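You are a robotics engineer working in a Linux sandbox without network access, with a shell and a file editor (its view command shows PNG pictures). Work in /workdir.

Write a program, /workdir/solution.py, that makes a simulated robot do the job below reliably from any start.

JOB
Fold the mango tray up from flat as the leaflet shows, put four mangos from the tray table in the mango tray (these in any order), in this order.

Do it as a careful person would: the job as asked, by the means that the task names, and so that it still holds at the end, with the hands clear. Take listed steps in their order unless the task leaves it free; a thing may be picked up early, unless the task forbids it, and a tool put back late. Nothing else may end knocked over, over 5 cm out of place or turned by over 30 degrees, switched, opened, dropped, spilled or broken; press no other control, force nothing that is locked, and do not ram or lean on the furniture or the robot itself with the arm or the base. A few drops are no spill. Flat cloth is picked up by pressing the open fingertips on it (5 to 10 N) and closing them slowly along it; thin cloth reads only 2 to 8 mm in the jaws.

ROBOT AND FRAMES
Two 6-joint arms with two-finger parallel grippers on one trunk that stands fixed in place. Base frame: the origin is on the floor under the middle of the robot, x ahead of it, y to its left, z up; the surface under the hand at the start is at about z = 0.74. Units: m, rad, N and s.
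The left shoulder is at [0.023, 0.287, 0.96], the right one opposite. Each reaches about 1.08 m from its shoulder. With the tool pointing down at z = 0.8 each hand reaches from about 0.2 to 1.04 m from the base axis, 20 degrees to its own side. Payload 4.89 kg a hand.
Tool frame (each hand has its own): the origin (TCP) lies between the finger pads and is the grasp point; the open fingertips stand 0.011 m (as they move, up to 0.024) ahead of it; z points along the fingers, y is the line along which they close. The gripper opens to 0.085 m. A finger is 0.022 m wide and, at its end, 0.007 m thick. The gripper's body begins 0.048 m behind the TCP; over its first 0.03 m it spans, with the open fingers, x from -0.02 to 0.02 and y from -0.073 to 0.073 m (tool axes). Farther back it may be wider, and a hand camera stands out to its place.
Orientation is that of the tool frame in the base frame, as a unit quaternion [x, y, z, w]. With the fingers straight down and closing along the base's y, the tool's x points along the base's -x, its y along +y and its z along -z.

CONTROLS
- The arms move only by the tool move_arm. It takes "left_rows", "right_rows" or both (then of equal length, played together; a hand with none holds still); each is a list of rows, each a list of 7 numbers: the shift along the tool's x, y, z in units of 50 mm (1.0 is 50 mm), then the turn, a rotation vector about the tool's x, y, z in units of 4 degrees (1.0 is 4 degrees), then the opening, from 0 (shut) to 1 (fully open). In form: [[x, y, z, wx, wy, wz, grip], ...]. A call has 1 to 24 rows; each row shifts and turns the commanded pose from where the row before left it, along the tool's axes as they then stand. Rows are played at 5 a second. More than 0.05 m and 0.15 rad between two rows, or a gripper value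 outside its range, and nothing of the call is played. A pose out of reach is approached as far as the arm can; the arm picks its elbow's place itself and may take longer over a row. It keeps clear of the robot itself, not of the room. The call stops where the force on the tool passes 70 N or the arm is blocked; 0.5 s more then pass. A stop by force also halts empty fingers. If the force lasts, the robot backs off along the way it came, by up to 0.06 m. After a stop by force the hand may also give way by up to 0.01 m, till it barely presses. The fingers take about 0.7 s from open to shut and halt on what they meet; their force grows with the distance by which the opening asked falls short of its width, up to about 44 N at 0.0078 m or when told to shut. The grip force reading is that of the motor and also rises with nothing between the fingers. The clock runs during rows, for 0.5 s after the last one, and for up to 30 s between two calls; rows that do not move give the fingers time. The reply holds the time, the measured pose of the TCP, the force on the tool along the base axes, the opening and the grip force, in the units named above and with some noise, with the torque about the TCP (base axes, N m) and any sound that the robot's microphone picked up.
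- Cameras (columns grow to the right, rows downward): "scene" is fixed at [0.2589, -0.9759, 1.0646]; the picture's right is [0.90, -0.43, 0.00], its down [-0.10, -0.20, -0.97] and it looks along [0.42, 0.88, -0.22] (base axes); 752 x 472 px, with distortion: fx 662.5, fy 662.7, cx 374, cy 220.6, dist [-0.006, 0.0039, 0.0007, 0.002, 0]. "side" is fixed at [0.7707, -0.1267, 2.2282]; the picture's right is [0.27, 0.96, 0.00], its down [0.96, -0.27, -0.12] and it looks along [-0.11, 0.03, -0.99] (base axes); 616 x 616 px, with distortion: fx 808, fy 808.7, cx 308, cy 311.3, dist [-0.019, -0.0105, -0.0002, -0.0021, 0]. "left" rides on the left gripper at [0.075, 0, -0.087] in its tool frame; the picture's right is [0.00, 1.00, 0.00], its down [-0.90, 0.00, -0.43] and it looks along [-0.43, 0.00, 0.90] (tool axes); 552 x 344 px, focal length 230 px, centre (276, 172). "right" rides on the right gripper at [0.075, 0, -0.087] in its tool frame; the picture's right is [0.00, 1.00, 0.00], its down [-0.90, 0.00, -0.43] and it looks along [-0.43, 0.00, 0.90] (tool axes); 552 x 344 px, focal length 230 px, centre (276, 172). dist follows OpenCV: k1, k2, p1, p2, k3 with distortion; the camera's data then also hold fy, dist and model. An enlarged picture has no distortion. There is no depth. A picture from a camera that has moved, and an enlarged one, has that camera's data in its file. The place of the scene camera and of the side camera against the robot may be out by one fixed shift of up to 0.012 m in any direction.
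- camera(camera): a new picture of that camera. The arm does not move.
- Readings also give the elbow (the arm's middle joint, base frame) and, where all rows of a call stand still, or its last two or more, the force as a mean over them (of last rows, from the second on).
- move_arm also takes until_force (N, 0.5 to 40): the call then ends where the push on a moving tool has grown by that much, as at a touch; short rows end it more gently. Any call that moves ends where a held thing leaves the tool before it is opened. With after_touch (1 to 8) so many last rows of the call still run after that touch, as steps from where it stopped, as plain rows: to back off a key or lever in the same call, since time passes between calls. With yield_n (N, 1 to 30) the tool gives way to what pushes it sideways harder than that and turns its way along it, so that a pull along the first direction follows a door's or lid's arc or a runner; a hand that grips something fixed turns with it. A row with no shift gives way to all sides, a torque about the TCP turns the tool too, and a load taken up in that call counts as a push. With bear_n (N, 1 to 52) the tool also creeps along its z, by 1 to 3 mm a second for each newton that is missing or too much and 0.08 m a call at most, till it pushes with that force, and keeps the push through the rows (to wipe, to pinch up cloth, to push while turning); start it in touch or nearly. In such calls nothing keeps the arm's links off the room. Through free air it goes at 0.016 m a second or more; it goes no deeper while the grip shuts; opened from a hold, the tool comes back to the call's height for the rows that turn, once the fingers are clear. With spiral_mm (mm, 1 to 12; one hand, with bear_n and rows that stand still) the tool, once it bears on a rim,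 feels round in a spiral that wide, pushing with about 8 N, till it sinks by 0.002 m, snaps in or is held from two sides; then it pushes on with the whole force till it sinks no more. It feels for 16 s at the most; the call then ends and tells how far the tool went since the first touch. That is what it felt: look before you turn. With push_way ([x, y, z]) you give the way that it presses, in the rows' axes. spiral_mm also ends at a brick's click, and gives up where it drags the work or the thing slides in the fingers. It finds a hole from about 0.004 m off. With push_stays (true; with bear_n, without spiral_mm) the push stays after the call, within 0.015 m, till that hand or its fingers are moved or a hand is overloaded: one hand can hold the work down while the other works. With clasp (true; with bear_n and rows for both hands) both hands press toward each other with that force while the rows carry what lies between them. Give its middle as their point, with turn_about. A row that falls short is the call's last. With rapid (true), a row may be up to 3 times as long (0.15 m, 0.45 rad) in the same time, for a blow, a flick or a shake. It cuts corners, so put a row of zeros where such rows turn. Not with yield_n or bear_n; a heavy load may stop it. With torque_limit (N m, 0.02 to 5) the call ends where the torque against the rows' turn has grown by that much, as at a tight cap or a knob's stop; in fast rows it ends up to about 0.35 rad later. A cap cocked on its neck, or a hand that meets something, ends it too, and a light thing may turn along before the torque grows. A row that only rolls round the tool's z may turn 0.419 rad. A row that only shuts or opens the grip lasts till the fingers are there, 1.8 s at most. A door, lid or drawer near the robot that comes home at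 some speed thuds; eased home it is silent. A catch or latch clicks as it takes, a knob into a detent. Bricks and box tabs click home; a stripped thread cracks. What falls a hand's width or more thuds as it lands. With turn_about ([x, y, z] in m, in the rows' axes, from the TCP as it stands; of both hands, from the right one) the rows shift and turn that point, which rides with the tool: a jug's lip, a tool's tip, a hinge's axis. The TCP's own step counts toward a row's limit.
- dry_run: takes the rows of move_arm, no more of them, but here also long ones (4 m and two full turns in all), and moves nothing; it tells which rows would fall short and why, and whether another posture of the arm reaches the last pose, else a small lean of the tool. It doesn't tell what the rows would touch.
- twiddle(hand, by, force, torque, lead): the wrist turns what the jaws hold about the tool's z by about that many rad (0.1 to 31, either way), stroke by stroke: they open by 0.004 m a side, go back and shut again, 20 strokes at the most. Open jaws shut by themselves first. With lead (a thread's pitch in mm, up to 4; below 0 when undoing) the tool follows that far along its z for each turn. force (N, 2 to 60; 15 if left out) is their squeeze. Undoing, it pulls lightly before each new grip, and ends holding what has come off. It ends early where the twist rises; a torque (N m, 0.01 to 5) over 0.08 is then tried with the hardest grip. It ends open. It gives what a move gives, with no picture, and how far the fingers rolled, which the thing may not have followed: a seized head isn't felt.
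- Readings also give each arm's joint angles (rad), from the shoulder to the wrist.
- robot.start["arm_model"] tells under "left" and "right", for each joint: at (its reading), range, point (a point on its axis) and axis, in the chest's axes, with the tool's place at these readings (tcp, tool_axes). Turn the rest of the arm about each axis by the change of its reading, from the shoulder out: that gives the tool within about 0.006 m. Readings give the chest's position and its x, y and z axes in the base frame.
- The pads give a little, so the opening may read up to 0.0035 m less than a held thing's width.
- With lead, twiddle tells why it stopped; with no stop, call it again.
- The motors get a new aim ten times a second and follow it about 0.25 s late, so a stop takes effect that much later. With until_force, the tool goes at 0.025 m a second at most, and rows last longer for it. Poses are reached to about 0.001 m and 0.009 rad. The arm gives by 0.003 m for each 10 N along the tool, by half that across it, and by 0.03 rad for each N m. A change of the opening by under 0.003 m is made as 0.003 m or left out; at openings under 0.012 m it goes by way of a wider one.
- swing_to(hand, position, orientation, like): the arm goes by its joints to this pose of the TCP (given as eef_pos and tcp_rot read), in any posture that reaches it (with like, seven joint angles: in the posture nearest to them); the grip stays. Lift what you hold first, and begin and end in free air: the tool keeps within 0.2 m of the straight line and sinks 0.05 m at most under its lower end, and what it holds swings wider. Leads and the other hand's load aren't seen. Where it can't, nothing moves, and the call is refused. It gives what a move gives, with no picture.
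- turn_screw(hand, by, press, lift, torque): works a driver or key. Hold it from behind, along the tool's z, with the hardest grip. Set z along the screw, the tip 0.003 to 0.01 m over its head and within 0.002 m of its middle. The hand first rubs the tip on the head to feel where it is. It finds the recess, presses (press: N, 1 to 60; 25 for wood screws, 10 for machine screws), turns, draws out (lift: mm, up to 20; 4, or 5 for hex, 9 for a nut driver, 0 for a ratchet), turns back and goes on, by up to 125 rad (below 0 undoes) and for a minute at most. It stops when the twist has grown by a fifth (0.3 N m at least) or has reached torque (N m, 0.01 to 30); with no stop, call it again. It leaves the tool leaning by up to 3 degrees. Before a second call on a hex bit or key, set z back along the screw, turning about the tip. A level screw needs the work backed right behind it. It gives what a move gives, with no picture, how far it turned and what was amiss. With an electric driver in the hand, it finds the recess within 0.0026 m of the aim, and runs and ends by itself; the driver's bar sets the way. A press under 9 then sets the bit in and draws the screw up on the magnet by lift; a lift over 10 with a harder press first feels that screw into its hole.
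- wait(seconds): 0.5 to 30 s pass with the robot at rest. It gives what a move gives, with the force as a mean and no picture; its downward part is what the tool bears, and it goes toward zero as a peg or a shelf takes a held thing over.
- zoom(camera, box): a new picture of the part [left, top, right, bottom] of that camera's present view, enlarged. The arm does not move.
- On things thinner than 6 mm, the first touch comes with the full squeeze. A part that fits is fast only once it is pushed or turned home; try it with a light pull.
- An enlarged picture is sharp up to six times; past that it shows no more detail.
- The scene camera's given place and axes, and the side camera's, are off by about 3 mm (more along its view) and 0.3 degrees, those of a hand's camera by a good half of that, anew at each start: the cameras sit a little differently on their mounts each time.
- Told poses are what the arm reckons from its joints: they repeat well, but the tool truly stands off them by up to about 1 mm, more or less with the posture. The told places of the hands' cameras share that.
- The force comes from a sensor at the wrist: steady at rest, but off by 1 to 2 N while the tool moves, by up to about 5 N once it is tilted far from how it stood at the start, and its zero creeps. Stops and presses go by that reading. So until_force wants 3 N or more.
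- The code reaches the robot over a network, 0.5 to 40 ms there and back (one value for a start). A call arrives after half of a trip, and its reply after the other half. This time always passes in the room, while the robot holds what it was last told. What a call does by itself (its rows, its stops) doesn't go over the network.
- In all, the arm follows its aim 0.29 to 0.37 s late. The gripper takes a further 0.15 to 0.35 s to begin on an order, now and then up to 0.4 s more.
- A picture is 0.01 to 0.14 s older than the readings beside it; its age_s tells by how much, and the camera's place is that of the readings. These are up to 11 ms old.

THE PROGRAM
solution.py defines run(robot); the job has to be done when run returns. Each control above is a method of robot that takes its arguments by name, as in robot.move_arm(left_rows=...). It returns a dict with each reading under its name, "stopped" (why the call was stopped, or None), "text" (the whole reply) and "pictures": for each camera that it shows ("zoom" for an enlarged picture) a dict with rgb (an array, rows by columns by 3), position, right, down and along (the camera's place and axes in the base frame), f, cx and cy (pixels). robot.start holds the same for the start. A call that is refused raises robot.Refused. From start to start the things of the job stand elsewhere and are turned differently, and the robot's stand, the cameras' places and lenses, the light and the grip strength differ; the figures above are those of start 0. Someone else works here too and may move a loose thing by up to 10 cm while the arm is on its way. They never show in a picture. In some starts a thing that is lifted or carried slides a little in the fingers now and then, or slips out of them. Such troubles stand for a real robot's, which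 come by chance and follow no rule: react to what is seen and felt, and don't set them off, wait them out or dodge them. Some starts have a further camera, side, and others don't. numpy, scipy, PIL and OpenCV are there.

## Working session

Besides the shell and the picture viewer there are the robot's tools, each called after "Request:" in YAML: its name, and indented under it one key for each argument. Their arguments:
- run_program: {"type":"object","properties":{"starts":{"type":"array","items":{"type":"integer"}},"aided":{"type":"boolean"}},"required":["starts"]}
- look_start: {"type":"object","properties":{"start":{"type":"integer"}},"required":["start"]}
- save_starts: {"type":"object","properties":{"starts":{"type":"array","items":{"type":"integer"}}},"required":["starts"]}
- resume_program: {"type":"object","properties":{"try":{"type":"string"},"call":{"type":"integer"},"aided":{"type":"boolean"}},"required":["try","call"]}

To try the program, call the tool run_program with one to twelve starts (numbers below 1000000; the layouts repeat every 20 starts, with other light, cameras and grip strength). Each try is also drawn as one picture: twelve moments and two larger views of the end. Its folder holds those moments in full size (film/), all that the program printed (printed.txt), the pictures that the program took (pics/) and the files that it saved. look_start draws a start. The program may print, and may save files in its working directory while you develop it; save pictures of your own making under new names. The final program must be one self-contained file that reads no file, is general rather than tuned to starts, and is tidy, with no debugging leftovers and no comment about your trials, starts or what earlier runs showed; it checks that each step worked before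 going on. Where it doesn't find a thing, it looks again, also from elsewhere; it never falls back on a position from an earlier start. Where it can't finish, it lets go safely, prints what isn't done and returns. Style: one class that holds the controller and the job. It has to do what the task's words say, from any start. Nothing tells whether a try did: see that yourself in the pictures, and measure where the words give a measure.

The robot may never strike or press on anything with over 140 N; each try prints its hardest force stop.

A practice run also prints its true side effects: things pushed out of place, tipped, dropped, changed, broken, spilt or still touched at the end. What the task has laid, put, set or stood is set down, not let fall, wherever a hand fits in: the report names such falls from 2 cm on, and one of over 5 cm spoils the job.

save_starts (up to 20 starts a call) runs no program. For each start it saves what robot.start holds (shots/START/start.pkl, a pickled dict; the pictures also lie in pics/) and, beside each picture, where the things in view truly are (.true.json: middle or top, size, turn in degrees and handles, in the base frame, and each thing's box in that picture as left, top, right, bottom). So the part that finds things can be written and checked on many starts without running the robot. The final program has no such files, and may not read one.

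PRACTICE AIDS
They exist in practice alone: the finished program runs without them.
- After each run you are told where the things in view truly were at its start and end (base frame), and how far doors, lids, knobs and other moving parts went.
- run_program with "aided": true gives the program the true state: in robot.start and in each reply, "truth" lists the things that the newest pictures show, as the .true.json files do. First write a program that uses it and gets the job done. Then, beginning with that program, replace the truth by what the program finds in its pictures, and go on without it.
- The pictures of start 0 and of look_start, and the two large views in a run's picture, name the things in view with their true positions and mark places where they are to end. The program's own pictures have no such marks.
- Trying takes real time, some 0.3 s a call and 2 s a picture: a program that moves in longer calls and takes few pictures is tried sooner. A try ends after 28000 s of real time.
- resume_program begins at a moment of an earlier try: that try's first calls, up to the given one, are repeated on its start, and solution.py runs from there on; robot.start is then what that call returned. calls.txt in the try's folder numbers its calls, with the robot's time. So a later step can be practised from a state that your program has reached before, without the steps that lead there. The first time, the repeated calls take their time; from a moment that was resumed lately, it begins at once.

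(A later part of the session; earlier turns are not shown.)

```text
truly, at the end (base frame, m): mango tray middle [0.579, -0.053, 0.741], turned -117.0 degrees; mango middle [0.626, 0.037, 0.769], turned -27.0 degrees; mango tray inside top [0.582, -0.055, 0.743], turned -117.0 degrees; mango middle [0.522, -0.147, 0.768], turned -28.0 degrees; mango middle [0.558, -0.094, 0.769], turned -27.0 degrees; mango middle [0.589, -0.025, 0.768], turned -28.0 degrees; mango tray right wall top middle [0.513, -0.183, 0.81], turned to 90.7 degrees (shut 90.0, open 0.0); mango tray left wall top middle [0.645, 0.076, 0.811], turned to 88.5 degrees (shut 90.0, open 0.0); mango tray right inner wall middle [0.515, -0.179, 0.776], turned to 88.7 degrees (shut 90.0, open 0.0); mango tray right outer wall middle [0.512, -0.186, 0.776], turned to 89.6 degrees (shut 90.0, open 0.0); mango tray right back ear middle [0.551, -0.202, 0.775], turned to 89.6 degrees (shut 90.0, open 0.0); mango tray right front ear middle [0.476, -0.164, 0.775], turned to 89.6 degrees (shut 90.0, open 0.0); mango tray left front ear middle [0.607, 0.095, 0.775], turned to 89.6 degrees (shut 90.0, open 0.0); mango tray front wall middle [0.51, -0.019, 0.776], turned to 89.3 degrees (shut 90.0, open 0.0); mango tray left inner wall middle [0.643, 0.073, 0.777], turned to 90.9 degrees (shut 90.0, open 0.0); mango tray left outer wall middle [0.646, 0.079, 0.776], turned to 89.6 degrees (shut 90.0, open 0.0)
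truly, parts that move: mango tray right back ear turns from 90 (shut) to 0 (open) degrees: 0 at the start, -78.8 to 90 on the way, 89.6 at the end; mango tray left front ear turns from 90 (shut) to 0 (open) degrees: 0 at the start, -78.8 to 90.2 on the way, 89.6 at the end; mango tray left inner wall turns from 90 (shut) to 0 (open) degrees: 0 at the start, 0 to 132.9 on the way, 90.9 at the end; mango tray left wall top turns from 90 (shut) to 0 (open) degrees: 0 at the start, -0.3 to 90 on the way, 88.5 at the end; mango tray left outer wall turns from 90 (shut) to 0 (open) degrees: 0 at the start, 0 to 90.4 on the way, 89.6 at the end; mango tray right wall top turns from 90 (shut) to 0 (open) degrees: 0 at the start, -0.4 to 91.9 on the way, 90.7 at the end; mango tray right inner wall turns from 90 (shut) to 0 (open) degrees: 0 at the start, 0 to 138.6 on the way, 88.7 at the end; mango tray right outer wall turns from 90 (shut) to 0 (open) degrees: 0 at the start, -0.2 to 90.4 on the way, 89.6 at the end
The tray is folded and holds four mangos.

start 726415: the program ran to its end; ended at 470 s after 298 calls; force stops 0; side effects: none; picture: runs/073_start726415/film.png
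truly, at the start (base frame, m): mango tray middle [0.518, -0.058, 0.741], turned -68.0 degrees; mango middle [0.533, 0.365, 0.765], turned -23.0 degrees; mango tray inside top [0.521, -0.057, 0.743], turned -68.0 degrees; mango middle [0.68, -0.389, 0.765], turned -12.0 degrees; mango middle [0.461, 0.251, 0.765], turned -3.0 degrees; mango middle [0.482, -0.468, 0.765], turned -4.0 degrees; mango tray right wall top middle [0.599, -0.263, 0.742], turned to -0.0 degrees (shut 90.0, open 0.0); mango tray right outer wall middle [0.585, -0.228, 0.742], turned to 0.0 degrees (shut 90.0, open 0.0); mango tray right inner wall middle [0.613, -0.298, 0.742], turned to -0.0 degrees (shut 90.0, open 0.0); mango tray left back ear middle [0.553, 0.15, 0.741], turned to -0.0 degrees (shut 90.0, open 0.0); mango tray right front ear middle [0.482, -0.266, 0.742], turned to 0.0 degrees (shut 90.0, open 0.0); mango tray right back ear middle [0.686, -0.184, 0.742], turned to 0.0 degrees (shut 90.0, open 0.0); mango tray front wall middle [0.414, -0.099, 0.741], turned to 0.0 degrees (shut 90.0, open 0.0); mango tray left inner wall middle [0.422, 0.182, 0.742], turned to 0.0 degrees (shut 90.0, open 0.0); mango tray left wall top middle [0.436, 0.147, 0.742], turned to 0.0 degrees (shut 90.0, open 0.0); mango tray left outer wall middle [0.45, 0.112, 0.742], turned to 0.0 degrees (shut 90.0, open 0.0)
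truly, at the end (base frame, m): mango tray middle [0.524, -0.058, 0.741], turned -68.0 degrees; mango middle [0.479, 0.042, 0.768], turned 25.0 degrees; mango tray inside top [0.528, -0.057, 0.743], turned -68.0 degrees; mango middle [0.563, -0.161, 0.769], turned 22.0 degrees; mango middle [0.537, -0.106, 0.769], turned 20.0 degrees; mango middle [0.51, -0.031, 0.768], turned 21.0 degrees; mango tray left wall top middle [0.469, 0.076, 0.811], turned to 89.9 degrees (shut 90.0, open 0.0); mango tray right wall top middle [0.579, -0.193, 0.811], turned to 88.3 degrees (shut 90.0, open 0.0); mango tray left inner wall middle [0.471, 0.073, 0.776], turned to 89.5 degrees (shut 90.0, open 0.0); mango tray left outer wall middle [0.468, 0.08, 0.776], turned to 89.6 degrees (shut 90.0, open 0.0); mango tray left back ear middle [0.508, 0.092, 0.775], turned to 89.6 degrees (shut 90.0, open 0.0); mango tray left front ear middle [0.43, 0.061, 0.775], turned to 89.6 degrees (shut 90.0, open 0.0); mango tray right front ear middle [0.54, -0.208, 0.775], turned to 89.6 degrees (shut 90.0, open 0.0); mango tray right inner wall middle [0.577, -0.189, 0.777], turned to 91.1 degrees (shut 90.0, open 0.0); mango tray right outer wall middle [0.58, -0.196, 0.776], turned to 89.6 degrees (shut 90.0, open 0.0); mango tray front wall middle [0.453, -0.087, 0.776], turned to 89.3 degrees (shut 90.0, open 0.0)
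truly, parts that move: mango tray right wall top turns from 90 (shut) to 0 (open) degrees: -0 at the start, -0.3 to 89.5 on the way, 88.3 at the end; mango tray right outer wall turns from 90 (shut) to 0 (open) degrees: 0 at the start, -0.4 to 90.4 on the way, 89.6 at the end; mango tray right inner wall turns from 90 (shut) to 0 (open) degrees: -0 at the start, -0 to 138.7 on the way, 91.1 at the end; mango tray left back ear turns from 90 (shut) to 0 (open) degrees: -0 at the start, -78.8 to 90 on the way, 89.6 at the end; mango tray right front ear turns from 90 (shut) to 0 (open) degrees: 0 at the start, -76.7 to 90.1 on the way, 89.6 at the end; mango tray right back ear turns from 90 (shut) to 0 (open) degrees: 0 at the start, -78.8 to 90.1 on the way, 89.6 at the end; mango tray front wall turns from 90 (shut) to 0 (open) degrees: 0 at the start, 0 to 161.4 on the way, 89.3 at the end; mango tray left inner wall turns from 90 (shut) to 0 (open) degrees: 0 at the start, 0 to 124.9 on the way, 89.5 at the end
The tray is folded and holds four mangos.

start 837502: the program ran to its end; ended at 511 s after 320 calls; force stops 0; side effects: none; picture: runs/073_start837502/film.png
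truly, at the start (base frame, m): mango tray middle [0.759, 0.056, 0.741], turned -83.0 degrees; mango middle [0.628, -0.215, 0.765], turned 2.0 degrees; mango tray inside top [0.763, 0.057, 0.743], turned -83.0 degrees; mango middle [0.654, 0.41, 0.765], turned -12.0 degrees; mango middle [0.91, -0.231, 0.765], turned -33.0 degrees; mango middle [0.836, 0.372, 0.765], turned 12.0 degrees; mango tray right front ear middle [0.673, -0.136, 0.741], turned to 0.0 degrees (shut 90.0, open 0.0); mango tray right inner wall middle [0.792, -0.2, 0.741], turned to 0.0 degrees (shut 90.0, open 0.0); mango tray right wall top middle [0.787, -0.163, 0.741], turned to 0.0 degrees (shut 90.0, open 0.0); mango tray left front ear middle [0.627, 0.221, 0.741], turned to 0.0 degrees (shut 90.0, open 0.0); mango tray right outer wall middle [0.782, -0.125, 0.741], turned to 0.0 degrees (shut 90.0, open 0.0); mango tray left inner wall middle [0.725, 0.312, 0.741], turned to 0.0 degrees (shut 90.0, open 0.0); mango tray left wall top middle [0.73, 0.275, 0.741], turned to 0.0 degrees (shut 90.0, open 0.0); mango tray left outer wall middle [0.735, 0.238, 0.741], turned to 0.0 degrees (shut 90.0, open 0.0); mango tray right back ear middle [0.891, -0.108, 0.741], turned to 0.0 degrees (shut 90.0, open 0.0); mango tray front wall middle [0.648, 0.042, 0.741], turned to 0.0 degrees (shut 90.0, open 0.0)
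truly, at the end (base frame, m): mango tray middle [0.761, 0.058, 0.741], turned -83.0 degrees; mango middle [0.757, 0.082, 0.768], turned 9.0 degrees; mango tray inside top [0.765, 0.058, 0.743], turned -83.0 degrees; mango middle [0.744, 0.165, 0.769], turned 8.0 degrees; mango middle [0.764, 0.006, 0.769], turned 7.0 degrees; mango middle [0.764, -0.054, 0.768], turned 9.0 degrees; mango tray left wall top middle [0.742, 0.202, 0.81], turned to 91.3 degrees (shut 90.0, open 0.0); mango tray right wall top middle [0.779, -0.086, 0.811], turned to 87.1 degrees (shut 90.0, open 0.0); mango tray left inner wall middle [0.742, 0.198, 0.776], turned to 88.1 degrees (shut 90.0, open 0.0); mango tray left outer wall middle [0.741, 0.205, 0.776], turned to 89.6 degrees (shut 90.0, open 0.0); mango tray left front ear middle [0.7, 0.196, 0.775], turned to 89.6 degrees (shut 90.0, open 0.0); mango tray right front ear middle [0.738, -0.092, 0.775], turned to 89.6 degrees (shut 90.0, open 0.0); mango tray right inner wall middle [0.779, -0.082, 0.777], turned to 92.3 degrees (shut 90.0, open 0.0); mango tray right outer wall middle [0.78, -0.09, 0.776], turned to 89.6 degrees (shut 90.0, open 0.0); mango tray left back ear middle [0.783, 0.207, 0.775], turned to 89.6 degrees (shut 90.0, open 0.0); mango tray right back ear middle [0.821, -0.081, 0.775], turned to 89.6 degrees (shut 90.0, open 0.0)
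truly, parts that move: mango tray right front ear turns from 90 (shut) to 0 (open) degrees: 0 at the start, -74.1 to 90 on the way, 89.6 at the end; mango tray right inner wall turns from 90 (shut) to 0 (open) degrees: 0 at the start, 0 to 139.2 on the way, 92.3 at the end; mango tray right wall top turns from 90 (shut) to 0 (open) degrees: 0 at the start, -0.4 to 88.3 on the way, 87.1 at the end; mango tray left front ear turns from 90 (shut) to 0 (open) degrees: 0 at the start, -74.1 to 90.4 on the way, 89.6 at the end; mango tray right outer wall turns from 90 (shut) to 0 (open) degrees: 0 at the start, -0.3 to 90.4 on the way, 89.6 at the end; mango tray left inner wall turns from 90 (shut) to 0 (open) degrees: 0 at the start, 0 to 122.7 on the way, 88.1 at the end; mango tray left wall top turns from 90 (shut) to 0 (open) degrees: 0 at the start, -0.5 to 92.9 on the way, 91.3 at the end; mango tray left outer wall turns from 90 (shut) to 0 (open) degrees: 0 at the start, 0 to 90.4 on the way, 89.6 at the end
The tray is folded and holds four mangos.

start 948604: the program ran to its end; ended at 453 s after 274 calls; force stops 0; side effects: none; picture: runs/073_start948604/film.png
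truly, at the start (base frame, m): mango tray middle [0.63, 0.074, 0.741], turned 113.0 degrees; mango middle [0.523, -0.344, 0.765], turned 33.0 degrees; mango tray inside top [0.627, 0.073, 0.743], turned 113.0 degrees; mango middle [0.688, -0.3, 0.765], turned -35.0 degrees; mango middle [0.735, 0.329, 0.765], turned -11.0 degrees; mango middle [0.521, 0.442, 0.765], turned -5.0 degrees; mango tray right front ear middle [0.661, 0.283, 0.741], turned to 0.0 degrees (shut 90.0, open 0.0); mango tray right outer wall middle [0.559, 0.243, 0.741], turned to 0.0 degrees (shut 90.0, open 0.0); mango tray right wall top middle [0.544, 0.278, 0.741], turned to 0.0 degrees (shut 90.0, open 0.0); mango tray right inner wall middle [0.53, 0.312, 0.741], turned to 0.0 degrees (shut 90.0, open 0.0); mango tray right back ear middle [0.459, 0.197, 0.741], turned to 0.0 degrees (shut 90.0, open 0.0); mango tray front wall middle [0.733, 0.118, 0.741], turned to 0.0 degrees (shut 90.0, open 0.0); mango tray left back ear middle [0.599, -0.134, 0.741], turned to 0.0 degrees (shut 90.0, open 0.0); mango tray back wall middle [0.528, 0.031, 0.741], turned to 0.0 degrees (shut 90.0, open 0.0); mango tray left inner wall middle [0.731, -0.164, 0.741], turned to 0.0 degrees (shut 90.0, open 0.0); mango tray left wall top middle [0.716, -0.129, 0.741], turned to 0.0 degrees (shut 90.0, open 0.0)
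truly, at the end (base frame, m): mango tray middle [0.635, 0.076, 0.741], turned 113.0 degrees; mango middle [0.589, 0.174, 0.769], turned 27.0 degrees; mango tray inside top [0.632, 0.074, 0.743], turned 113.0 degrees; mango middle [0.679, -0.025, 0.769], turned 25.0 degrees; mango middle [0.615, 0.124, 0.768], turned 23.0 degrees; mango middle [0.643, 0.047, 0.768], turned 24.0 degrees; mango tray right wall top middle [0.579, 0.21, 0.81], turned to 91.0 degrees (shut 90.0, open 0.0); mango tray left wall top middle [0.691, -0.058, 0.811], turned to 88.7 degrees (shut 90.0, open 0.0); mango tray right inner wall middle [0.581, 0.206, 0.776], turned to 88.4 degrees (shut 90.0, open 0.0); mango tray right outer wall middle [0.578, 0.213, 0.776], turned to 89.6 degrees (shut 90.0, open 0.0); mango tray right front ear middle [0.618, 0.226, 0.775], turned to 89.6 degrees (shut 90.0, open 0.0); mango tray left back ear middle [0.652, -0.074, 0.775], turned to 89.6 degrees (shut 90.0, open 0.0); mango tray right back ear middle [0.541, 0.194, 0.775], turned to 89.6 degrees (shut 90.0, open 0.0); mango tray left inner wall middle [0.69, -0.055, 0.777], turned to 90.7 degrees (shut 90.0, open 0.0); mango tray left outer wall middle [0.692, -0.061, 0.776], turned to 89.6 degrees (shut 90.0, open 0.0); mango tray back wall middle [0.564, 0.046, 0.776], turned to 89.3 degrees (shut 90.0, open 0.0)
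truly, parts that move: mango tray right front ear turns from 90 (shut) to 0 (open) degrees: 0 at the start, -78.6 to 90.3 on the way, 89.6 at the end; mango tray right outer wall turns from 90 (shut) to 0 (open) degrees: 0 at the start, 0 to 90.4 on the way, 89.6 at the end; mango tray right wall top turns from 90 (shut) to 0 (open) degrees: 0 at the start, -0.4 to 92.4 on the way, 91 at the end; mango tray right inner wall turns from 90 (shut) to 0 (open) degrees: 0 at the start, 0 to 122.4 on the way, 88.4 at the end; mango tray right back ear turns from 90 (shut) to 0 (open) degrees: 0 at the start, -74.2 to 90.5 on the way, 89.6 at the end; mango tray front wall turns from 90 (shut) to 0 (open) degrees: 0 at the start, 0 to 161.6 on the way, 89.3 at the end; mango tray left back ear turns from 90 (shut) to 0 (open) degrees: 0 at the start, -74.2 to 90.1 on the way, 89.6 at the end; mango tray back wall turns from 90 (shut) to 0 (open) degrees: 0 at the start, 0 to 161.1 on the way, 89.3 at the end
The tray is folded and holds four mangos.

start 159706: the program ran to its end; ended at 435 s after 282 calls; force stops 0; side effects: none; picture: runs/073_start159706/film.png
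truly, at the start (base frame, m): mango tray middle [0.634, 0.116, 0.741], turned 103.0 degrees; mango middle [0.88, 0.356, 0.765], turned -12.0 degrees; mango tray inside top [0.63, 0.115, 0.743], turned 103.0 degrees; mango middle [0.722, -0.289, 0.765], turned -10.0 degrees; mango middle [0.593, 0.468, 0.765], turned 21.0 degrees; mango middle [0.554, -0.312, 0.765], turned 47.0 degrees; mango tray left back ear middle [0.566, -0.083, 0.741], turned to 0.0 degrees (shut 90.0, open 0.0); mango tray left outer wall middle [0.674, -0.063, 0.741], turned to 0.0 degrees (shut 90.0, open 0.0); mango tray left wall top middle [0.682, -0.1, 0.741], turned to 0.0 degrees (shut 90.0, open 0.0); mango tray left inner wall middle [0.69, -0.136, 0.741], turned to 0.0 degrees (shut 90.0, open 0.0); mango tray back wall middle [0.525, 0.092, 0.741], turned to 0.0 degrees (shut 90.0, open 0.0); mango tray right inner wall middle [0.578, 0.368, 0.741], turned to 0.0 degrees (shut 90.0, open 0.0); mango tray right wall top middle [0.586, 0.331, 0.741], turned to 0.0 degrees (shut 90.0, open 0.0); mango tray right front ear middle [0.702, 0.315, 0.741], turned to 0.0 degrees (shut 90.0, open 0.0); mango tray right outer wall middle [0.594, 0.295, 0.741], turned to 0.0 degrees (shut 90.0, open 0.0); mango tray left front ear middle [0.78, -0.036, 0.741], turned to 0.0 degrees (shut 90.0, open 0.0)
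truly, at the end (base frame, m): mango tray middle [0.636, 0.118, 0.741], turned 101.0 degrees; mango middle [0.626, 0.166, 0.769], turned 14.0 degrees; mango tray inside top [0.632, 0.117, 0.743], turned 101.0 degrees; mango middle [0.612, 0.223, 0.769], turned 17.0 degrees; mango middle [0.653, 0.01, 0.769], turned 8.0 degrees; mango middle [0.635, 0.085, 0.768], turned 13.0 degrees; mango tray right wall top middle [0.607, 0.26, 0.81], turned to 91.4 degrees (shut 90.0, open 0.0); mango tray left wall top middle [0.664, -0.025, 0.81], turned to 90.9 degrees (shut 90.0, open 0.0); mango tray right inner wall middle [0.608, 0.256, 0.776], turned to 88.0 degrees (shut 90.0, open 0.0); mango tray right outer wall middle [0.607, 0.263, 0.776], turned to 89.6 degrees (shut 90.0, open 0.0); mango tray right back ear middle [0.566, 0.252, 0.775], turned to 89.6 degrees (shut 90.0, open 0.0); mango tray left back ear middle [0.623, -0.033, 0.775], turned to 89.6 degrees (shut 90.0, open 0.0); mango tray right front ear middle [0.648, 0.268, 0.775], turned to 89.6 degrees (shut 90.0, open 0.0); mango tray left inner wall middle [0.664, -0.021, 0.776], turned to 88.5 degrees (shut 90.0, open 0.0); mango tray left outer wall middle [0.665, -0.028, 0.776], turned to 89.6 degrees (shut 90.0, open 0.0); mango tray left front ear middle [0.706, -0.016, 0.775], turned to 89.6 degrees (shut 90.0, open 0.0)
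truly, parts that move: mango tray left back ear turns from 90 (shut) to 0 (open) degrees: 0 at the start, -74.2 to 90 on the way, 89.6 at the end; mango tray left outer wall turns from 90 (shut) to 0 (open) degrees: 0 at the start, -0.4 to 90.4 on the way, 89.6 at the end; mango tray left wall top turns from 90 (shut) to 0 (open) degrees: 0 at the start, -0.7 to 92.7 on the way, 90.9 at the end; mango tray left inner wall turns from 90 (shut) to 0 (open) degrees: 0 at the start, 0 to 138.3 on the way, 88.5 at the end; mango tray back wall turns from 90 (shut) to 0 (open) degrees: 0 at the start, 0 to 161.4 on the way, 89.3 at the end; mango tray right inner wall turns from 90 (shut) to 0 (open) degrees: 0 at the start, 0 to 122 on the way, 88 at the end; mango tray right wall top turns from 90 (shut) to 0 (open) degrees: 0 at the start, -0.3 to 93.1 on the way, 91.4 at the end; mango tray right front ear turns from 90 (shut) to 0 (open) degrees: 0 at the start, -78.9 to 90.9 on the way, 89.6 at the end
The tray is folded and holds four mangos.

start 260818: the program ran to its end; ended at 468 s after 300 calls; force stops 0; side effects: none; picture: runs/073_start260818/film.png
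truly, at the start (base frame, m): mango tray middle [0.691, -0.128, 0.741], turned -95.0 degrees; mango middle [0.775, -0.417, 0.765], turned -10.0 degrees; mango tray inside top [0.695, -0.128, 0.743], turned -95.0 degrees; mango middle [0.792, 0.225, 0.765], turned -31.0 degrees; mango middle [0.589, 0.375, 0.765], turned -39.0 degrees; mango middle [0.566, -0.382, 0.765], turned 27.0 degrees; mango tray right front ear middle [0.566, -0.297, 0.741], turned to 0.0 degrees (shut 90.0, open 0.0); mango tray right outer wall middle [0.675, -0.31, 0.741], turned to 0.0 degrees (shut 90.0, open 0.0); mango tray right wall top middle [0.671, -0.348, 0.741], turned to 0.0 degrees (shut 90.0, open 0.0); mango tray right inner wall middle [0.668, -0.385, 0.741], turned to 0.0 degrees (shut 90.0, open 0.0); mango tray front wall middle [0.58, -0.118, 0.741], turned to 0.0 degrees (shut 90.0, open 0.0); mango tray left front ear middle [0.598, 0.061, 0.741], turned to 0.0 degrees (shut 90.0, open 0.0); mango tray right back ear middle [0.784, -0.316, 0.741], turned to 0.0 degrees (shut 90.0, open 0.0); mango tray left inner wall middle [0.714, 0.13, 0.741], turned to 0.0 degrees (shut 90.0, open 0.0); mango tray left wall top middle [0.71, 0.092, 0.741], turned to 0.0 degrees (shut 90.0, open 0.0); mango tray left outer wall middle [0.707, 0.055, 0.741], turned to 0.0 degrees (shut 90.0, open 0.0)
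truly, at the end (base frame, m): mango tray middle [0.692, -0.129, 0.741], turned -95.0 degrees; mango middle [0.682, -0.179, 0.768], turned -6.0 degrees; mango tray inside top [0.696, -0.13, 0.743], turned -95.0 degrees; mango middle [0.683, -0.239, 0.769], turned -6.0 degrees; mango middle [0.697, -0.021, 0.769], turned -3.0 degrees; mango middle [0.695, -0.097, 0.768], turned -4.0 degrees; mango tray right wall top middle [0.679, -0.274, 0.81], turned to 90.5 degrees (shut 90.0, open 0.0); mango tray left wall top middle [0.705, 0.015, 0.811], turned to 87.7 degrees (shut 90.0, open 0.0); mango tray right inner wall middle [0.679, -0.27, 0.776], turned to 88.9 degrees (shut 90.0, open 0.0); mango tray left front ear middle [0.664, 0.019, 0.775], turned to 89.6 degrees (shut 90.0, open 0.0); mango tray right front ear middle [0.637, -0.27, 0.775], turned to 89.6 degrees (shut 90.0, open 0.0); mango tray right outer wall middle [0.678, -0.277, 0.776], turned to 89.6 degrees (shut 90.0, open 0.0); mango tray left inner wall middle [0.705, 0.011, 0.777], turned to 91.7 degrees (shut 90.0, open 0.0); mango tray left outer wall middle [0.706, 0.019, 0.776], turned to 89.6 degrees (shut 90.0, open 0.0); mango tray right back ear middle [0.72, -0.278, 0.775], turned to 89.6 degrees (shut 90.0, open 0.0); mango tray left back ear middle [0.747, 0.011, 0.775], turned to 89.6 degrees (shut 90.0, open 0.0)
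truly, parts that move: mango tray right front ear turns from 90 (shut) to 0 (open) degrees: 0 at the start, -75 to 90 on the way, 89.6 at the end; mango tray right outer wall turns from 90 (shut) to 0 (open) degrees: 0 at the start, -0.7 to 90.4 on the way, 89.6 at the end; mango tray right wall top turns from 90 (shut) to 0 (open) degrees: 0 at the start, -0.3 to 92.2 on the way, 90.5 at the end; mango tray right inner wall turns from 90 (shut) to 0 (open) degrees: 0 at the start, 0 to 138.9 on the way, 88.9 at the end; mango tray front wall turns from 90 (shut) to 0 (open) degrees: 0 at the start, 0 to 161.2 on the way, 89.3 at the end; mango tray left front ear turns from 90 (shut) to 0 (open) degrees: 0 at the start, -75 to 90.2 on the way, 89.6 at the end; mango tray right back ear turns from 90 (shut) to 0 (open) degrees: 0 at the start, -78.4 to 90 on the way, 89.6 at the end; mango tray left inner wall turns from 90 (shut) to 0 (open) degrees: 0 at the start, 0 to 123.2 on the way, 91.7 at the end
The tray is folded and holds four mangos.

start 371919: the program ran to its end; ended at 435 s after 285 calls; force stops 0; side effects: none; picture: runs/073_start371919/film.png
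truly, at the start (base frame, m): mango tray middle [0.712, 0.093, 0.741], turned -113.0 degrees; mango middle [0.793, -0.2, 0.765], turned -3.0 degrees; mango tray inside top [0.716, 0.092, 0.743], turned -113.0 degrees; mango middle [0.773, 0.478, 0.765], turned 32.0 degrees; mango middle [0.63, -0.304, 0.765], turned 16.0 degrees; mango middle [0.592, 0.393, 0.765], turned -3.0 degrees; mango tray right inner wall middle [0.612, -0.145, 0.741], turned to 0.0 degrees (shut 90.0, open 0.0); mango tray right wall top middle [0.627, -0.11, 0.741], turned to 0.0 degrees (shut 90.0, open 0.0); mango tray right front ear middle [0.541, -0.03, 0.741], turned to 0.0 degrees (shut 90.0, open 0.0); mango tray right outer wall middle [0.641, -0.076, 0.741], turned to 0.0 degrees (shut 90.0, open 0.0); mango tray left front ear middle [0.68, 0.302, 0.741], turned to 0.0 degrees (shut 90.0, open 0.0); mango tray right back ear middle [0.744, -0.115, 0.741], turned to 0.0 degrees (shut 90.0, open 0.0); mango tray left outer wall middle [0.783, 0.262, 0.741], turned to 0.0 degrees (shut 90.0, open 0.0); mango tray front wall middle [0.61, 0.136, 0.741], turned to 0.0 degrees (shut 90.0, open 0.0); mango tray left wall top middle [0.797, 0.297, 0.741], turned to 0.0 degrees (shut 90.0, open 0.0); mango tray left inner wall middle [0.812, 0.331, 0.741], turned to 0.0 degrees (shut 90.0, open 0.0)
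truly, at the end (base frame, m): mango tray middle [0.719, 0.092, 0.741], turned -114.0 degrees; mango middle [0.674, -0.008, 0.769], turned -25.0 degrees; mango tray inside top [0.723, 0.091, 0.743], turned -114.0 degrees; mango middle [0.761, 0.191, 0.769], turned -21.0 degrees; mango middle [0.736, 0.139, 0.768], turned -22.0 degrees; mango middle [0.703, 0.068, 0.768], turned -23.0 degrees; mango tray right wall top middle [0.661, -0.041, 0.811], turned to 89.2 degrees (shut 90.0, open 0.0); mango tray left wall top middle [0.778, 0.225, 0.81], turned to 92.5 degrees (shut 90.0, open 0.0); mango tray right inner wall middle [0.662, -0.037, 0.777], turned to 90.2 degrees (shut 90.0, open 0.0); mango tray right outer wall middle [0.659, -0.044, 0.776], turned to 89.6 degrees (shut 90.0, open 0.0); mango tray right back ear middle [0.699, -0.057, 0.775], turned to 89.6 degrees (shut 90.0, open 0.0); mango tray right front ear middle [0.622, -0.023, 0.775], turned to 89.6 degrees (shut 90.0, open 0.0); mango tray left front ear middle [0.74, 0.242, 0.775], turned to 89.6 degrees (shut 90.0, open 0.0); mango tray left inner wall middle [0.777, 0.221, 0.776], turned to 86.9 degrees (shut 90.0, open 0.0); mango tray left outer wall middle [0.78, 0.228, 0.776], turned to 89.6 degrees (shut 90.0, open 0.0); mango tray front wall middle [0.649, 0.123, 0.776], turned to 89.2 degrees (shut 90.0, open 0.0)
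truly, parts that move: mango tray right inner wall turns from 90 (shut) to 0 (open) degrees: 0 at the start, 0 to 137.7 on the way, 90.2 at the end; mango tray right wall top turns from 90 (shut) to 0 (open) degrees: 0 at the start, -0.3 to 90.3 on the way, 89.2 at the end; mango tray right front ear turns from 90 (shut) to 0 (open) degrees: 0 at the start, -78.8 to 90.1 on the way, 89.6 at the end; mango tray right outer wall turns from 90 (shut) to 0 (open) degrees: 0 at the start, 0 to 90.4 on the way, 89.6 at the end; mango tray left front ear turns from 90 (shut) to 0 (open) degrees: 0 at the start, -78.8 to 90.2 on the way, 89.6 at the end; mango tray right back ear turns from 90 (shut) to 0 (open) degrees: 0 at the start, -77 to 90.1 on the way, 89.6 at the end; mango tray left outer wall turns from 90 (shut) to 0 (open) degrees: 0 at the start, 0 to 90.4 on the way, 89.6 at the end; mango tray front wall turns from 90 (shut) to 0 (open) degrees: 0 at the start, 0 to 161.7 on the way, 89.2 at the end
The tray is folded and holds four mangos.
```

```bash
cd /workdir; python3 - <<'E'
import glob
from PIL import Image, ImageDraw
ds=sorted(glob.glob('runs/073_*'))
W,H=426,266
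sheet=Image.new('RGB',(3*W,4*H))
for i,d in enumerate(ds):
    f=sorted(glob.glob(d+'/pics/*_left.png'))[-1]
    im=Image.open(f).convert('RGB').resize((W,H)); ImageDraw.Draw(im).text((4,4),d[5:],fill=(255,0,255))
    sheet.paste(im,(i%3*W,i//3*H))
sheet.save('/tmp/s.png')
E
```

```text
(no output)
```

View /tmp/s.png

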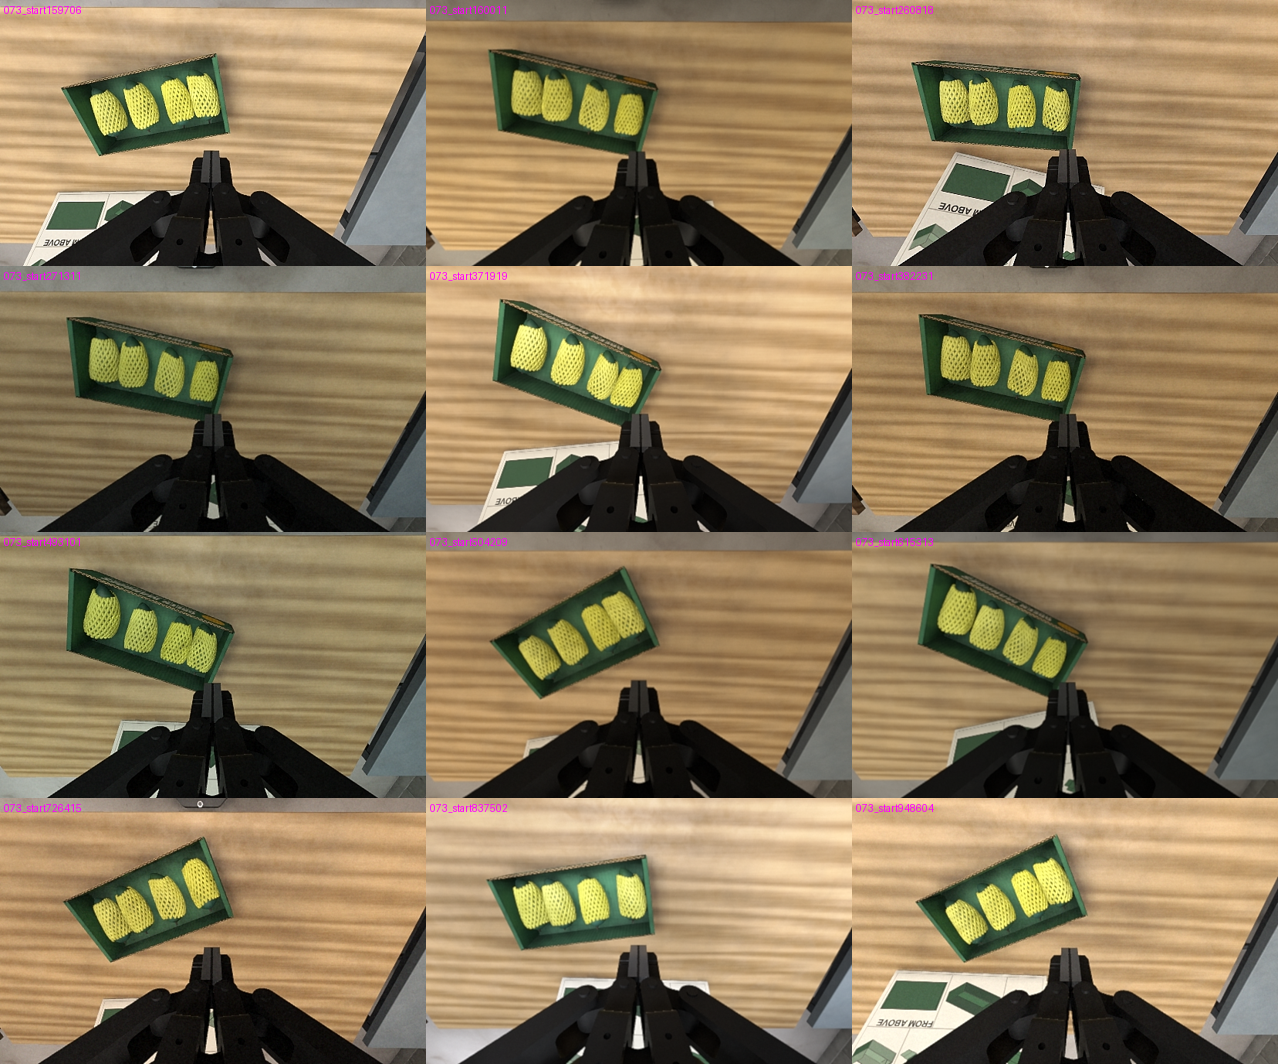

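Request:
run_program:
  starts: [482020,593103,604205,715307,826408,937510,148612,259714,360816,471917,582041,693155]

```text
start 482020: the program ran to its end; ended at 401 s after 251 calls; force stops 0; side effects: none; picture: runs/074_start482020/film.png
truly, at the start (base frame, m): mango tray middle [0.588, -0.069, 0.741], turned -82.0 degrees; mango middle [0.523, -0.443, 0.765], turned -27.0 degrees; mango tray inside top [0.592, -0.069, 0.743], turned -82.0 degrees; mango middle [0.756, -0.453, 0.765], turned -27.0 degrees; mango middle [0.686, 0.275, 0.765], turned 43.0 degrees; mango middle [0.528, 0.361, 0.765], turned -14.0 degrees; mango tray left back ear middle [0.672, 0.124, 0.741], turned to 0.0 degrees (shut 90.0, open 0.0); mango tray left inner wall middle [0.552, 0.186, 0.741], turned to 0.0 degrees (shut 90.0, open 0.0); mango tray left wall top middle [0.557, 0.149, 0.741], turned to 0.0 degrees (shut 90.0, open 0.0); mango tray left outer wall middle [0.563, 0.112, 0.741], turned to 0.0 degrees (shut 90.0, open 0.0); mango tray right wall top middle [0.619, -0.288, 0.741], turned to 0.0 degrees (shut 90.0, open 0.0); mango tray right inner wall middle [0.625, -0.325, 0.741], turned to 0.0 degrees (shut 90.0, open 0.0); mango tray right outer wall middle [0.614, -0.251, 0.741], turned to 0.0 degrees (shut 90.0, open 0.0); mango tray right front ear middle [0.505, -0.263, 0.741], turned to 0.0 degrees (shut 90.0, open 0.0); mango tray right back ear middle [0.722, -0.232, 0.741], turned to 0.0 degrees (shut 90.0, open 0.0); leaflet middle [0.901, 0.042, 0.873], turned -81.0 degrees
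truly, at the end (base frame, m): mango tray middle [0.589, -0.069, 0.741], turned -82.0 degrees; mango middle [0.569, 0.038, 0.769], turned 9.0 degrees; mango tray inside top [0.593, -0.069, 0.743], turned -82.0 degrees; mango middle [0.598, -0.18, 0.768], turned 9.0 degrees; mango middle [0.595, -0.121, 0.769], turned 7.0 degrees; mango middle [0.584, -0.039, 0.768], turned 9.0 degrees; mango tray left wall top middle [0.568, 0.074, 0.811], turned to 86.9 degrees (shut 90.0, open 0.0); mango tray right wall top middle [0.609, -0.213, 0.811], turned to 89.1 degrees (shut 90.0, open 0.0); mango tray left inner wall middle [0.569, 0.071, 0.777], turned to 92.5 degrees (shut 90.0, open 0.0); mango tray left outer wall middle [0.568, 0.078, 0.776], turned to 89.6 degrees (shut 90.0, open 0.0); mango tray left front ear middle [0.527, 0.068, 0.775], turned to 89.6 degrees (shut 90.0, open 0.0); mango tray right front ear middle [0.567, -0.219, 0.775], turned to 89.6 degrees (shut 90.0, open 0.0); mango tray right inner wall middle [0.608, -0.209, 0.777], turned to 90.3 degrees (shut 90.0, open 0.0); mango tray right outer wall middle [0.609, -0.216, 0.776], turned to 89.6 degrees (shut 90.0, open 0.0); mango tray left back ear middle [0.61, 0.08, 0.775], turned to 89.6 degrees (shut 90.0, open 0.0); mango tray right back ear middle [0.65, -0.207, 0.775], turned to 89.6 degrees (shut 90.0, open 0.0)
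truly, parts that move: mango tray left back ear turns from 90 (shut) to 0 (open) degrees: 0 at the start, -78.5 to 90 on the way, 89.6 at the end; mango tray left inner wall turns from 90 (shut) to 0 (open) degrees: 0 at the start, 0 to 125.1 on the way, 92.5 at the end; mango tray left wall top turns from 90 (shut) to 0 (open) degrees: 0 at the start, -0.3 to 88.7 on the way, 86.9 at the end; mango tray left outer wall turns from 90 (shut) to 0 (open) degrees: 0 at the start, 0 to 90.4 on the way, 89.6 at the end; mango tray right wall top turns from 90 (shut) to 0 (open) degrees: 0 at the start, -0.3 to 89.8 on the way, 89.1 at the end; mango tray right inner wall turns from 90 (shut) to 0 (open) degrees: 0 at the start, 0 to 138.3 on the way, 90.3 at the end; mango tray right outer wall turns from 90 (shut) to 0 (open) degrees: 0 at the start, 0 to 90.4 on the way, 89.6 at the end; mango tray right front ear turns from 90 (shut) to 0 (open) degrees: 0 at the start, -76.9 to 90.1 on the way, 89.6 at the end
The tray is folded and holds four mangos.

start 593103: the program ran to its end; ended at 429 s after 268 calls; force stops 2, the hardest at 70 N; side effects: none; picture: runs/074_start593103/film.png
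truly, at the start (base frame, m): mango tray middle [0.68, 0.048, 0.741], turned -95.0 degrees; mango middle [0.898, 0.335, 0.765], turned 13.0 degrees; mango tray inside top [0.684, 0.048, 0.743], turned -95.0 degrees; mango middle [0.624, 0.394, 0.765], turned -23.0 degrees; mango middle [0.923, -0.288, 0.765], turned -28.0 degrees; mango middle [0.602, -0.387, 0.765], turned 20.0 degrees; mango tray right front ear middle [0.554, -0.121, 0.741], turned to 0.0 degrees (shut 90.0, open 0.0); mango tray right inner wall middle [0.656, -0.209, 0.741], turned to 0.0 degrees (shut 90.0, open 0.0); mango tray right wall top middle [0.66, -0.171, 0.741], turned to 0.0 degrees (shut 90.0, open 0.0); mango tray right outer wall middle [0.663, -0.134, 0.741], turned to 0.0 degrees (shut 90.0, open 0.0); mango tray left inner wall middle [0.704, 0.306, 0.741], turned to 0.0 degrees (shut 90.0, open 0.0); mango tray left wall top middle [0.7, 0.268, 0.741], turned to 0.0 degrees (shut 90.0, open 0.0); mango tray left outer wall middle [0.697, 0.231, 0.741], turned to 0.0 degrees (shut 90.0, open 0.0); mango tray left front ear middle [0.587, 0.238, 0.741], turned to 0.0 degrees (shut 90.0, open 0.0); mango tray left back ear middle [0.806, 0.217, 0.741], turned to 0.0 degrees (shut 90.0, open 0.0); mango tray right back ear middle [0.773, -0.141, 0.741], turned to 0.0 degrees (shut 90.0, open 0.0)
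truly, at the end (base frame, m): mango tray middle [0.688, 0.048, 0.741], turned -96.0 degrees; mango middle [0.695, 0.157, 0.768], turned -1.0 degrees; mango tray inside top [0.692, 0.048, 0.743], turned -96.0 degrees; mango middle [0.677, -0.062, 0.769], turned -2.0 degrees; mango middle [0.688, 0.099, 0.768], turned -2.0 degrees; mango middle [0.679, 0.017, 0.768], turned -4.0 degrees; mango tray right wall top middle [0.674, -0.096, 0.811], turned to 87.3 degrees (shut 90.0, open 0.0); mango tray left wall top middle [0.702, 0.193, 0.811], turned to 85.9 degrees (shut 90.0, open 0.0); mango tray right inner wall middle [0.675, -0.093, 0.777], turned to 92.1 degrees (shut 90.0, open 0.0); mango tray right front ear middle [0.633, -0.092, 0.775], turned to 89.6 degrees (shut 90.0, open 0.0); mango tray right outer wall middle [0.674, -0.1, 0.776], turned to 89.6 degrees (shut 90.0, open 0.0); mango tray left front ear middle [0.661, 0.197, 0.775], turned to 89.6 degrees (shut 90.0, open 0.0); mango tray left inner wall middle [0.702, 0.189, 0.777], turned to 93.5 degrees (shut 90.0, open 0.0); mango tray left outer wall middle [0.703, 0.196, 0.776], turned to 89.6 degrees (shut 90.0, open 0.0); mango tray right back ear middle [0.716, -0.1, 0.775], turned to 89.6 degrees (shut 90.0, open 0.0); mango tray left back ear middle [0.744, 0.188, 0.775], turned to 89.6 degrees (shut 90.0, open 0.0)
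truly, parts that move: mango tray right front ear turns from 90 (shut) to 0 (open) degrees: 0 at the start, -78.8 to 90 on the way, 89.6 at the end; mango tray right inner wall turns from 90 (shut) to 0 (open) degrees: 0 at the start, 0 to 139.2 on the way, 92.1 at the end; mango tray right wall top turns from 90 (shut) to 0 (open) degrees: 0 at the start, -0.4 to 89.9 on the way, 87.3 at the end; mango tray right outer wall turns from 90 (shut) to 0 (open) degrees: 0 at the start, -0.4 to 90.4 on the way, 89.6 at the end; mango tray left inner wall turns from 90 (shut) to 0 (open) degrees: 0 at the start, 0 to 128.5 on the way, 93.5 at the end; mango tray left wall top turns from 90 (shut) to 0 (open) degrees: 0 at the start, -0.3 to 87.4 on the way, 85.9 at the end; mango tray left outer wall turns from 90 (shut) to 0 (open) degrees: 0 at the start, 0 to 90.4 on the way, 89.6 at the end; mango tray left front ear turns from 90 (shut) to 0 (open) degrees: 0 at the start, -78.8 to 90.3 on the way, 89.6 at the end
The tray is folded and holds four mangos.

start 604205: the program ran to its end; ended at 436 s after 262 calls; force stops 0; side effects: none; picture: runs/074_start604205/film.png
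truly, at the start (base frame, m): mango tray middle [0.706, 0.069, 0.741], turned -64.0 degrees; mango middle [0.78, -0.311, 0.765], turned 25.0 degrees; mango tray inside top [0.709, 0.071, 0.743], turned -64.0 degrees; mango middle [0.573, -0.32, 0.765], turned -14.0 degrees; mango middle [0.559, 0.42, 0.765], turned -28.0 degrees; mango middle [0.772, 0.482, 0.765], turned -15.0 degrees; mango tray right front ear middle [0.685, -0.14, 0.741], turned to 0.0 degrees (shut 90.0, open 0.0); mango tray left inner wall middle [0.594, 0.302, 0.741], turned to 0.0 degrees (shut 90.0, open 0.0); mango tray right inner wall middle [0.818, -0.163, 0.741], turned to 0.0 degrees (shut 90.0, open 0.0); mango tray left wall top middle [0.61, 0.268, 0.741], turned to 0.0 degrees (shut 90.0, open 0.0); mango tray right wall top middle [0.802, -0.129, 0.741], turned to 0.0 degrees (shut 90.0, open 0.0); mango tray left outer wall middle [0.626, 0.234, 0.741], turned to 0.0 degrees (shut 90.0, open 0.0); mango tray left back ear middle [0.726, 0.279, 0.741], turned to 0.0 degrees (shut 90.0, open 0.0); mango tray right outer wall middle [0.785, -0.095, 0.741], turned to 0.0 degrees (shut 90.0, open 0.0); mango tray left front ear middle [0.529, 0.184, 0.741], turned to 0.0 degrees (shut 90.0, open 0.0); mango tray right back ear middle [0.883, -0.045, 0.741], turned to 0.0 degrees (shut 90.0, open 0.0)
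truly, at the end (base frame, m): mango tray middle [0.708, 0.069, 0.741], turned -64.0 degrees; mango middle [0.658, 0.167, 0.768], turned 29.0 degrees; mango tray inside top [0.712, 0.071, 0.743], turned -64.0 degrees; mango middle [0.756, -0.03, 0.768], turned 26.0 degrees; mango middle [0.725, 0.021, 0.769], turned 25.0 degrees; mango middle [0.693, 0.094, 0.768], turned 25.0 degrees; mango tray left wall top middle [0.644, 0.199, 0.811], turned to 88.6 degrees (shut 90.0, open 0.0); mango tray right wall top middle [0.773, -0.061, 0.811], turned to 88.2 degrees (shut 90.0, open 0.0); mango tray left inner wall middle [0.645, 0.196, 0.777], turned to 90.8 degrees (shut 90.0, open 0.0); mango tray left outer wall middle [0.642, 0.202, 0.776], turned to 89.6 degrees (shut 90.0, open 0.0); mango tray left back ear middle [0.681, 0.218, 0.775], turned to 89.6 degrees (shut 90.0, open 0.0); mango tray left front ear middle [0.606, 0.181, 0.775], turned to 89.6 degrees (shut 90.0, open 0.0); mango tray right front ear middle [0.735, -0.079, 0.775], turned to 89.6 degrees (shut 90.0, open 0.0); mango tray front wall middle [0.639, 0.035, 0.776], turned to 89.3 degrees (shut 90.0, open 0.0); mango tray right inner wall middle [0.771, -0.057, 0.777], turned to 91.2 degrees (shut 90.0, open 0.0); mango tray right outer wall middle [0.774, -0.064, 0.776], turned to 89.6 degrees (shut 90.0, open 0.0)
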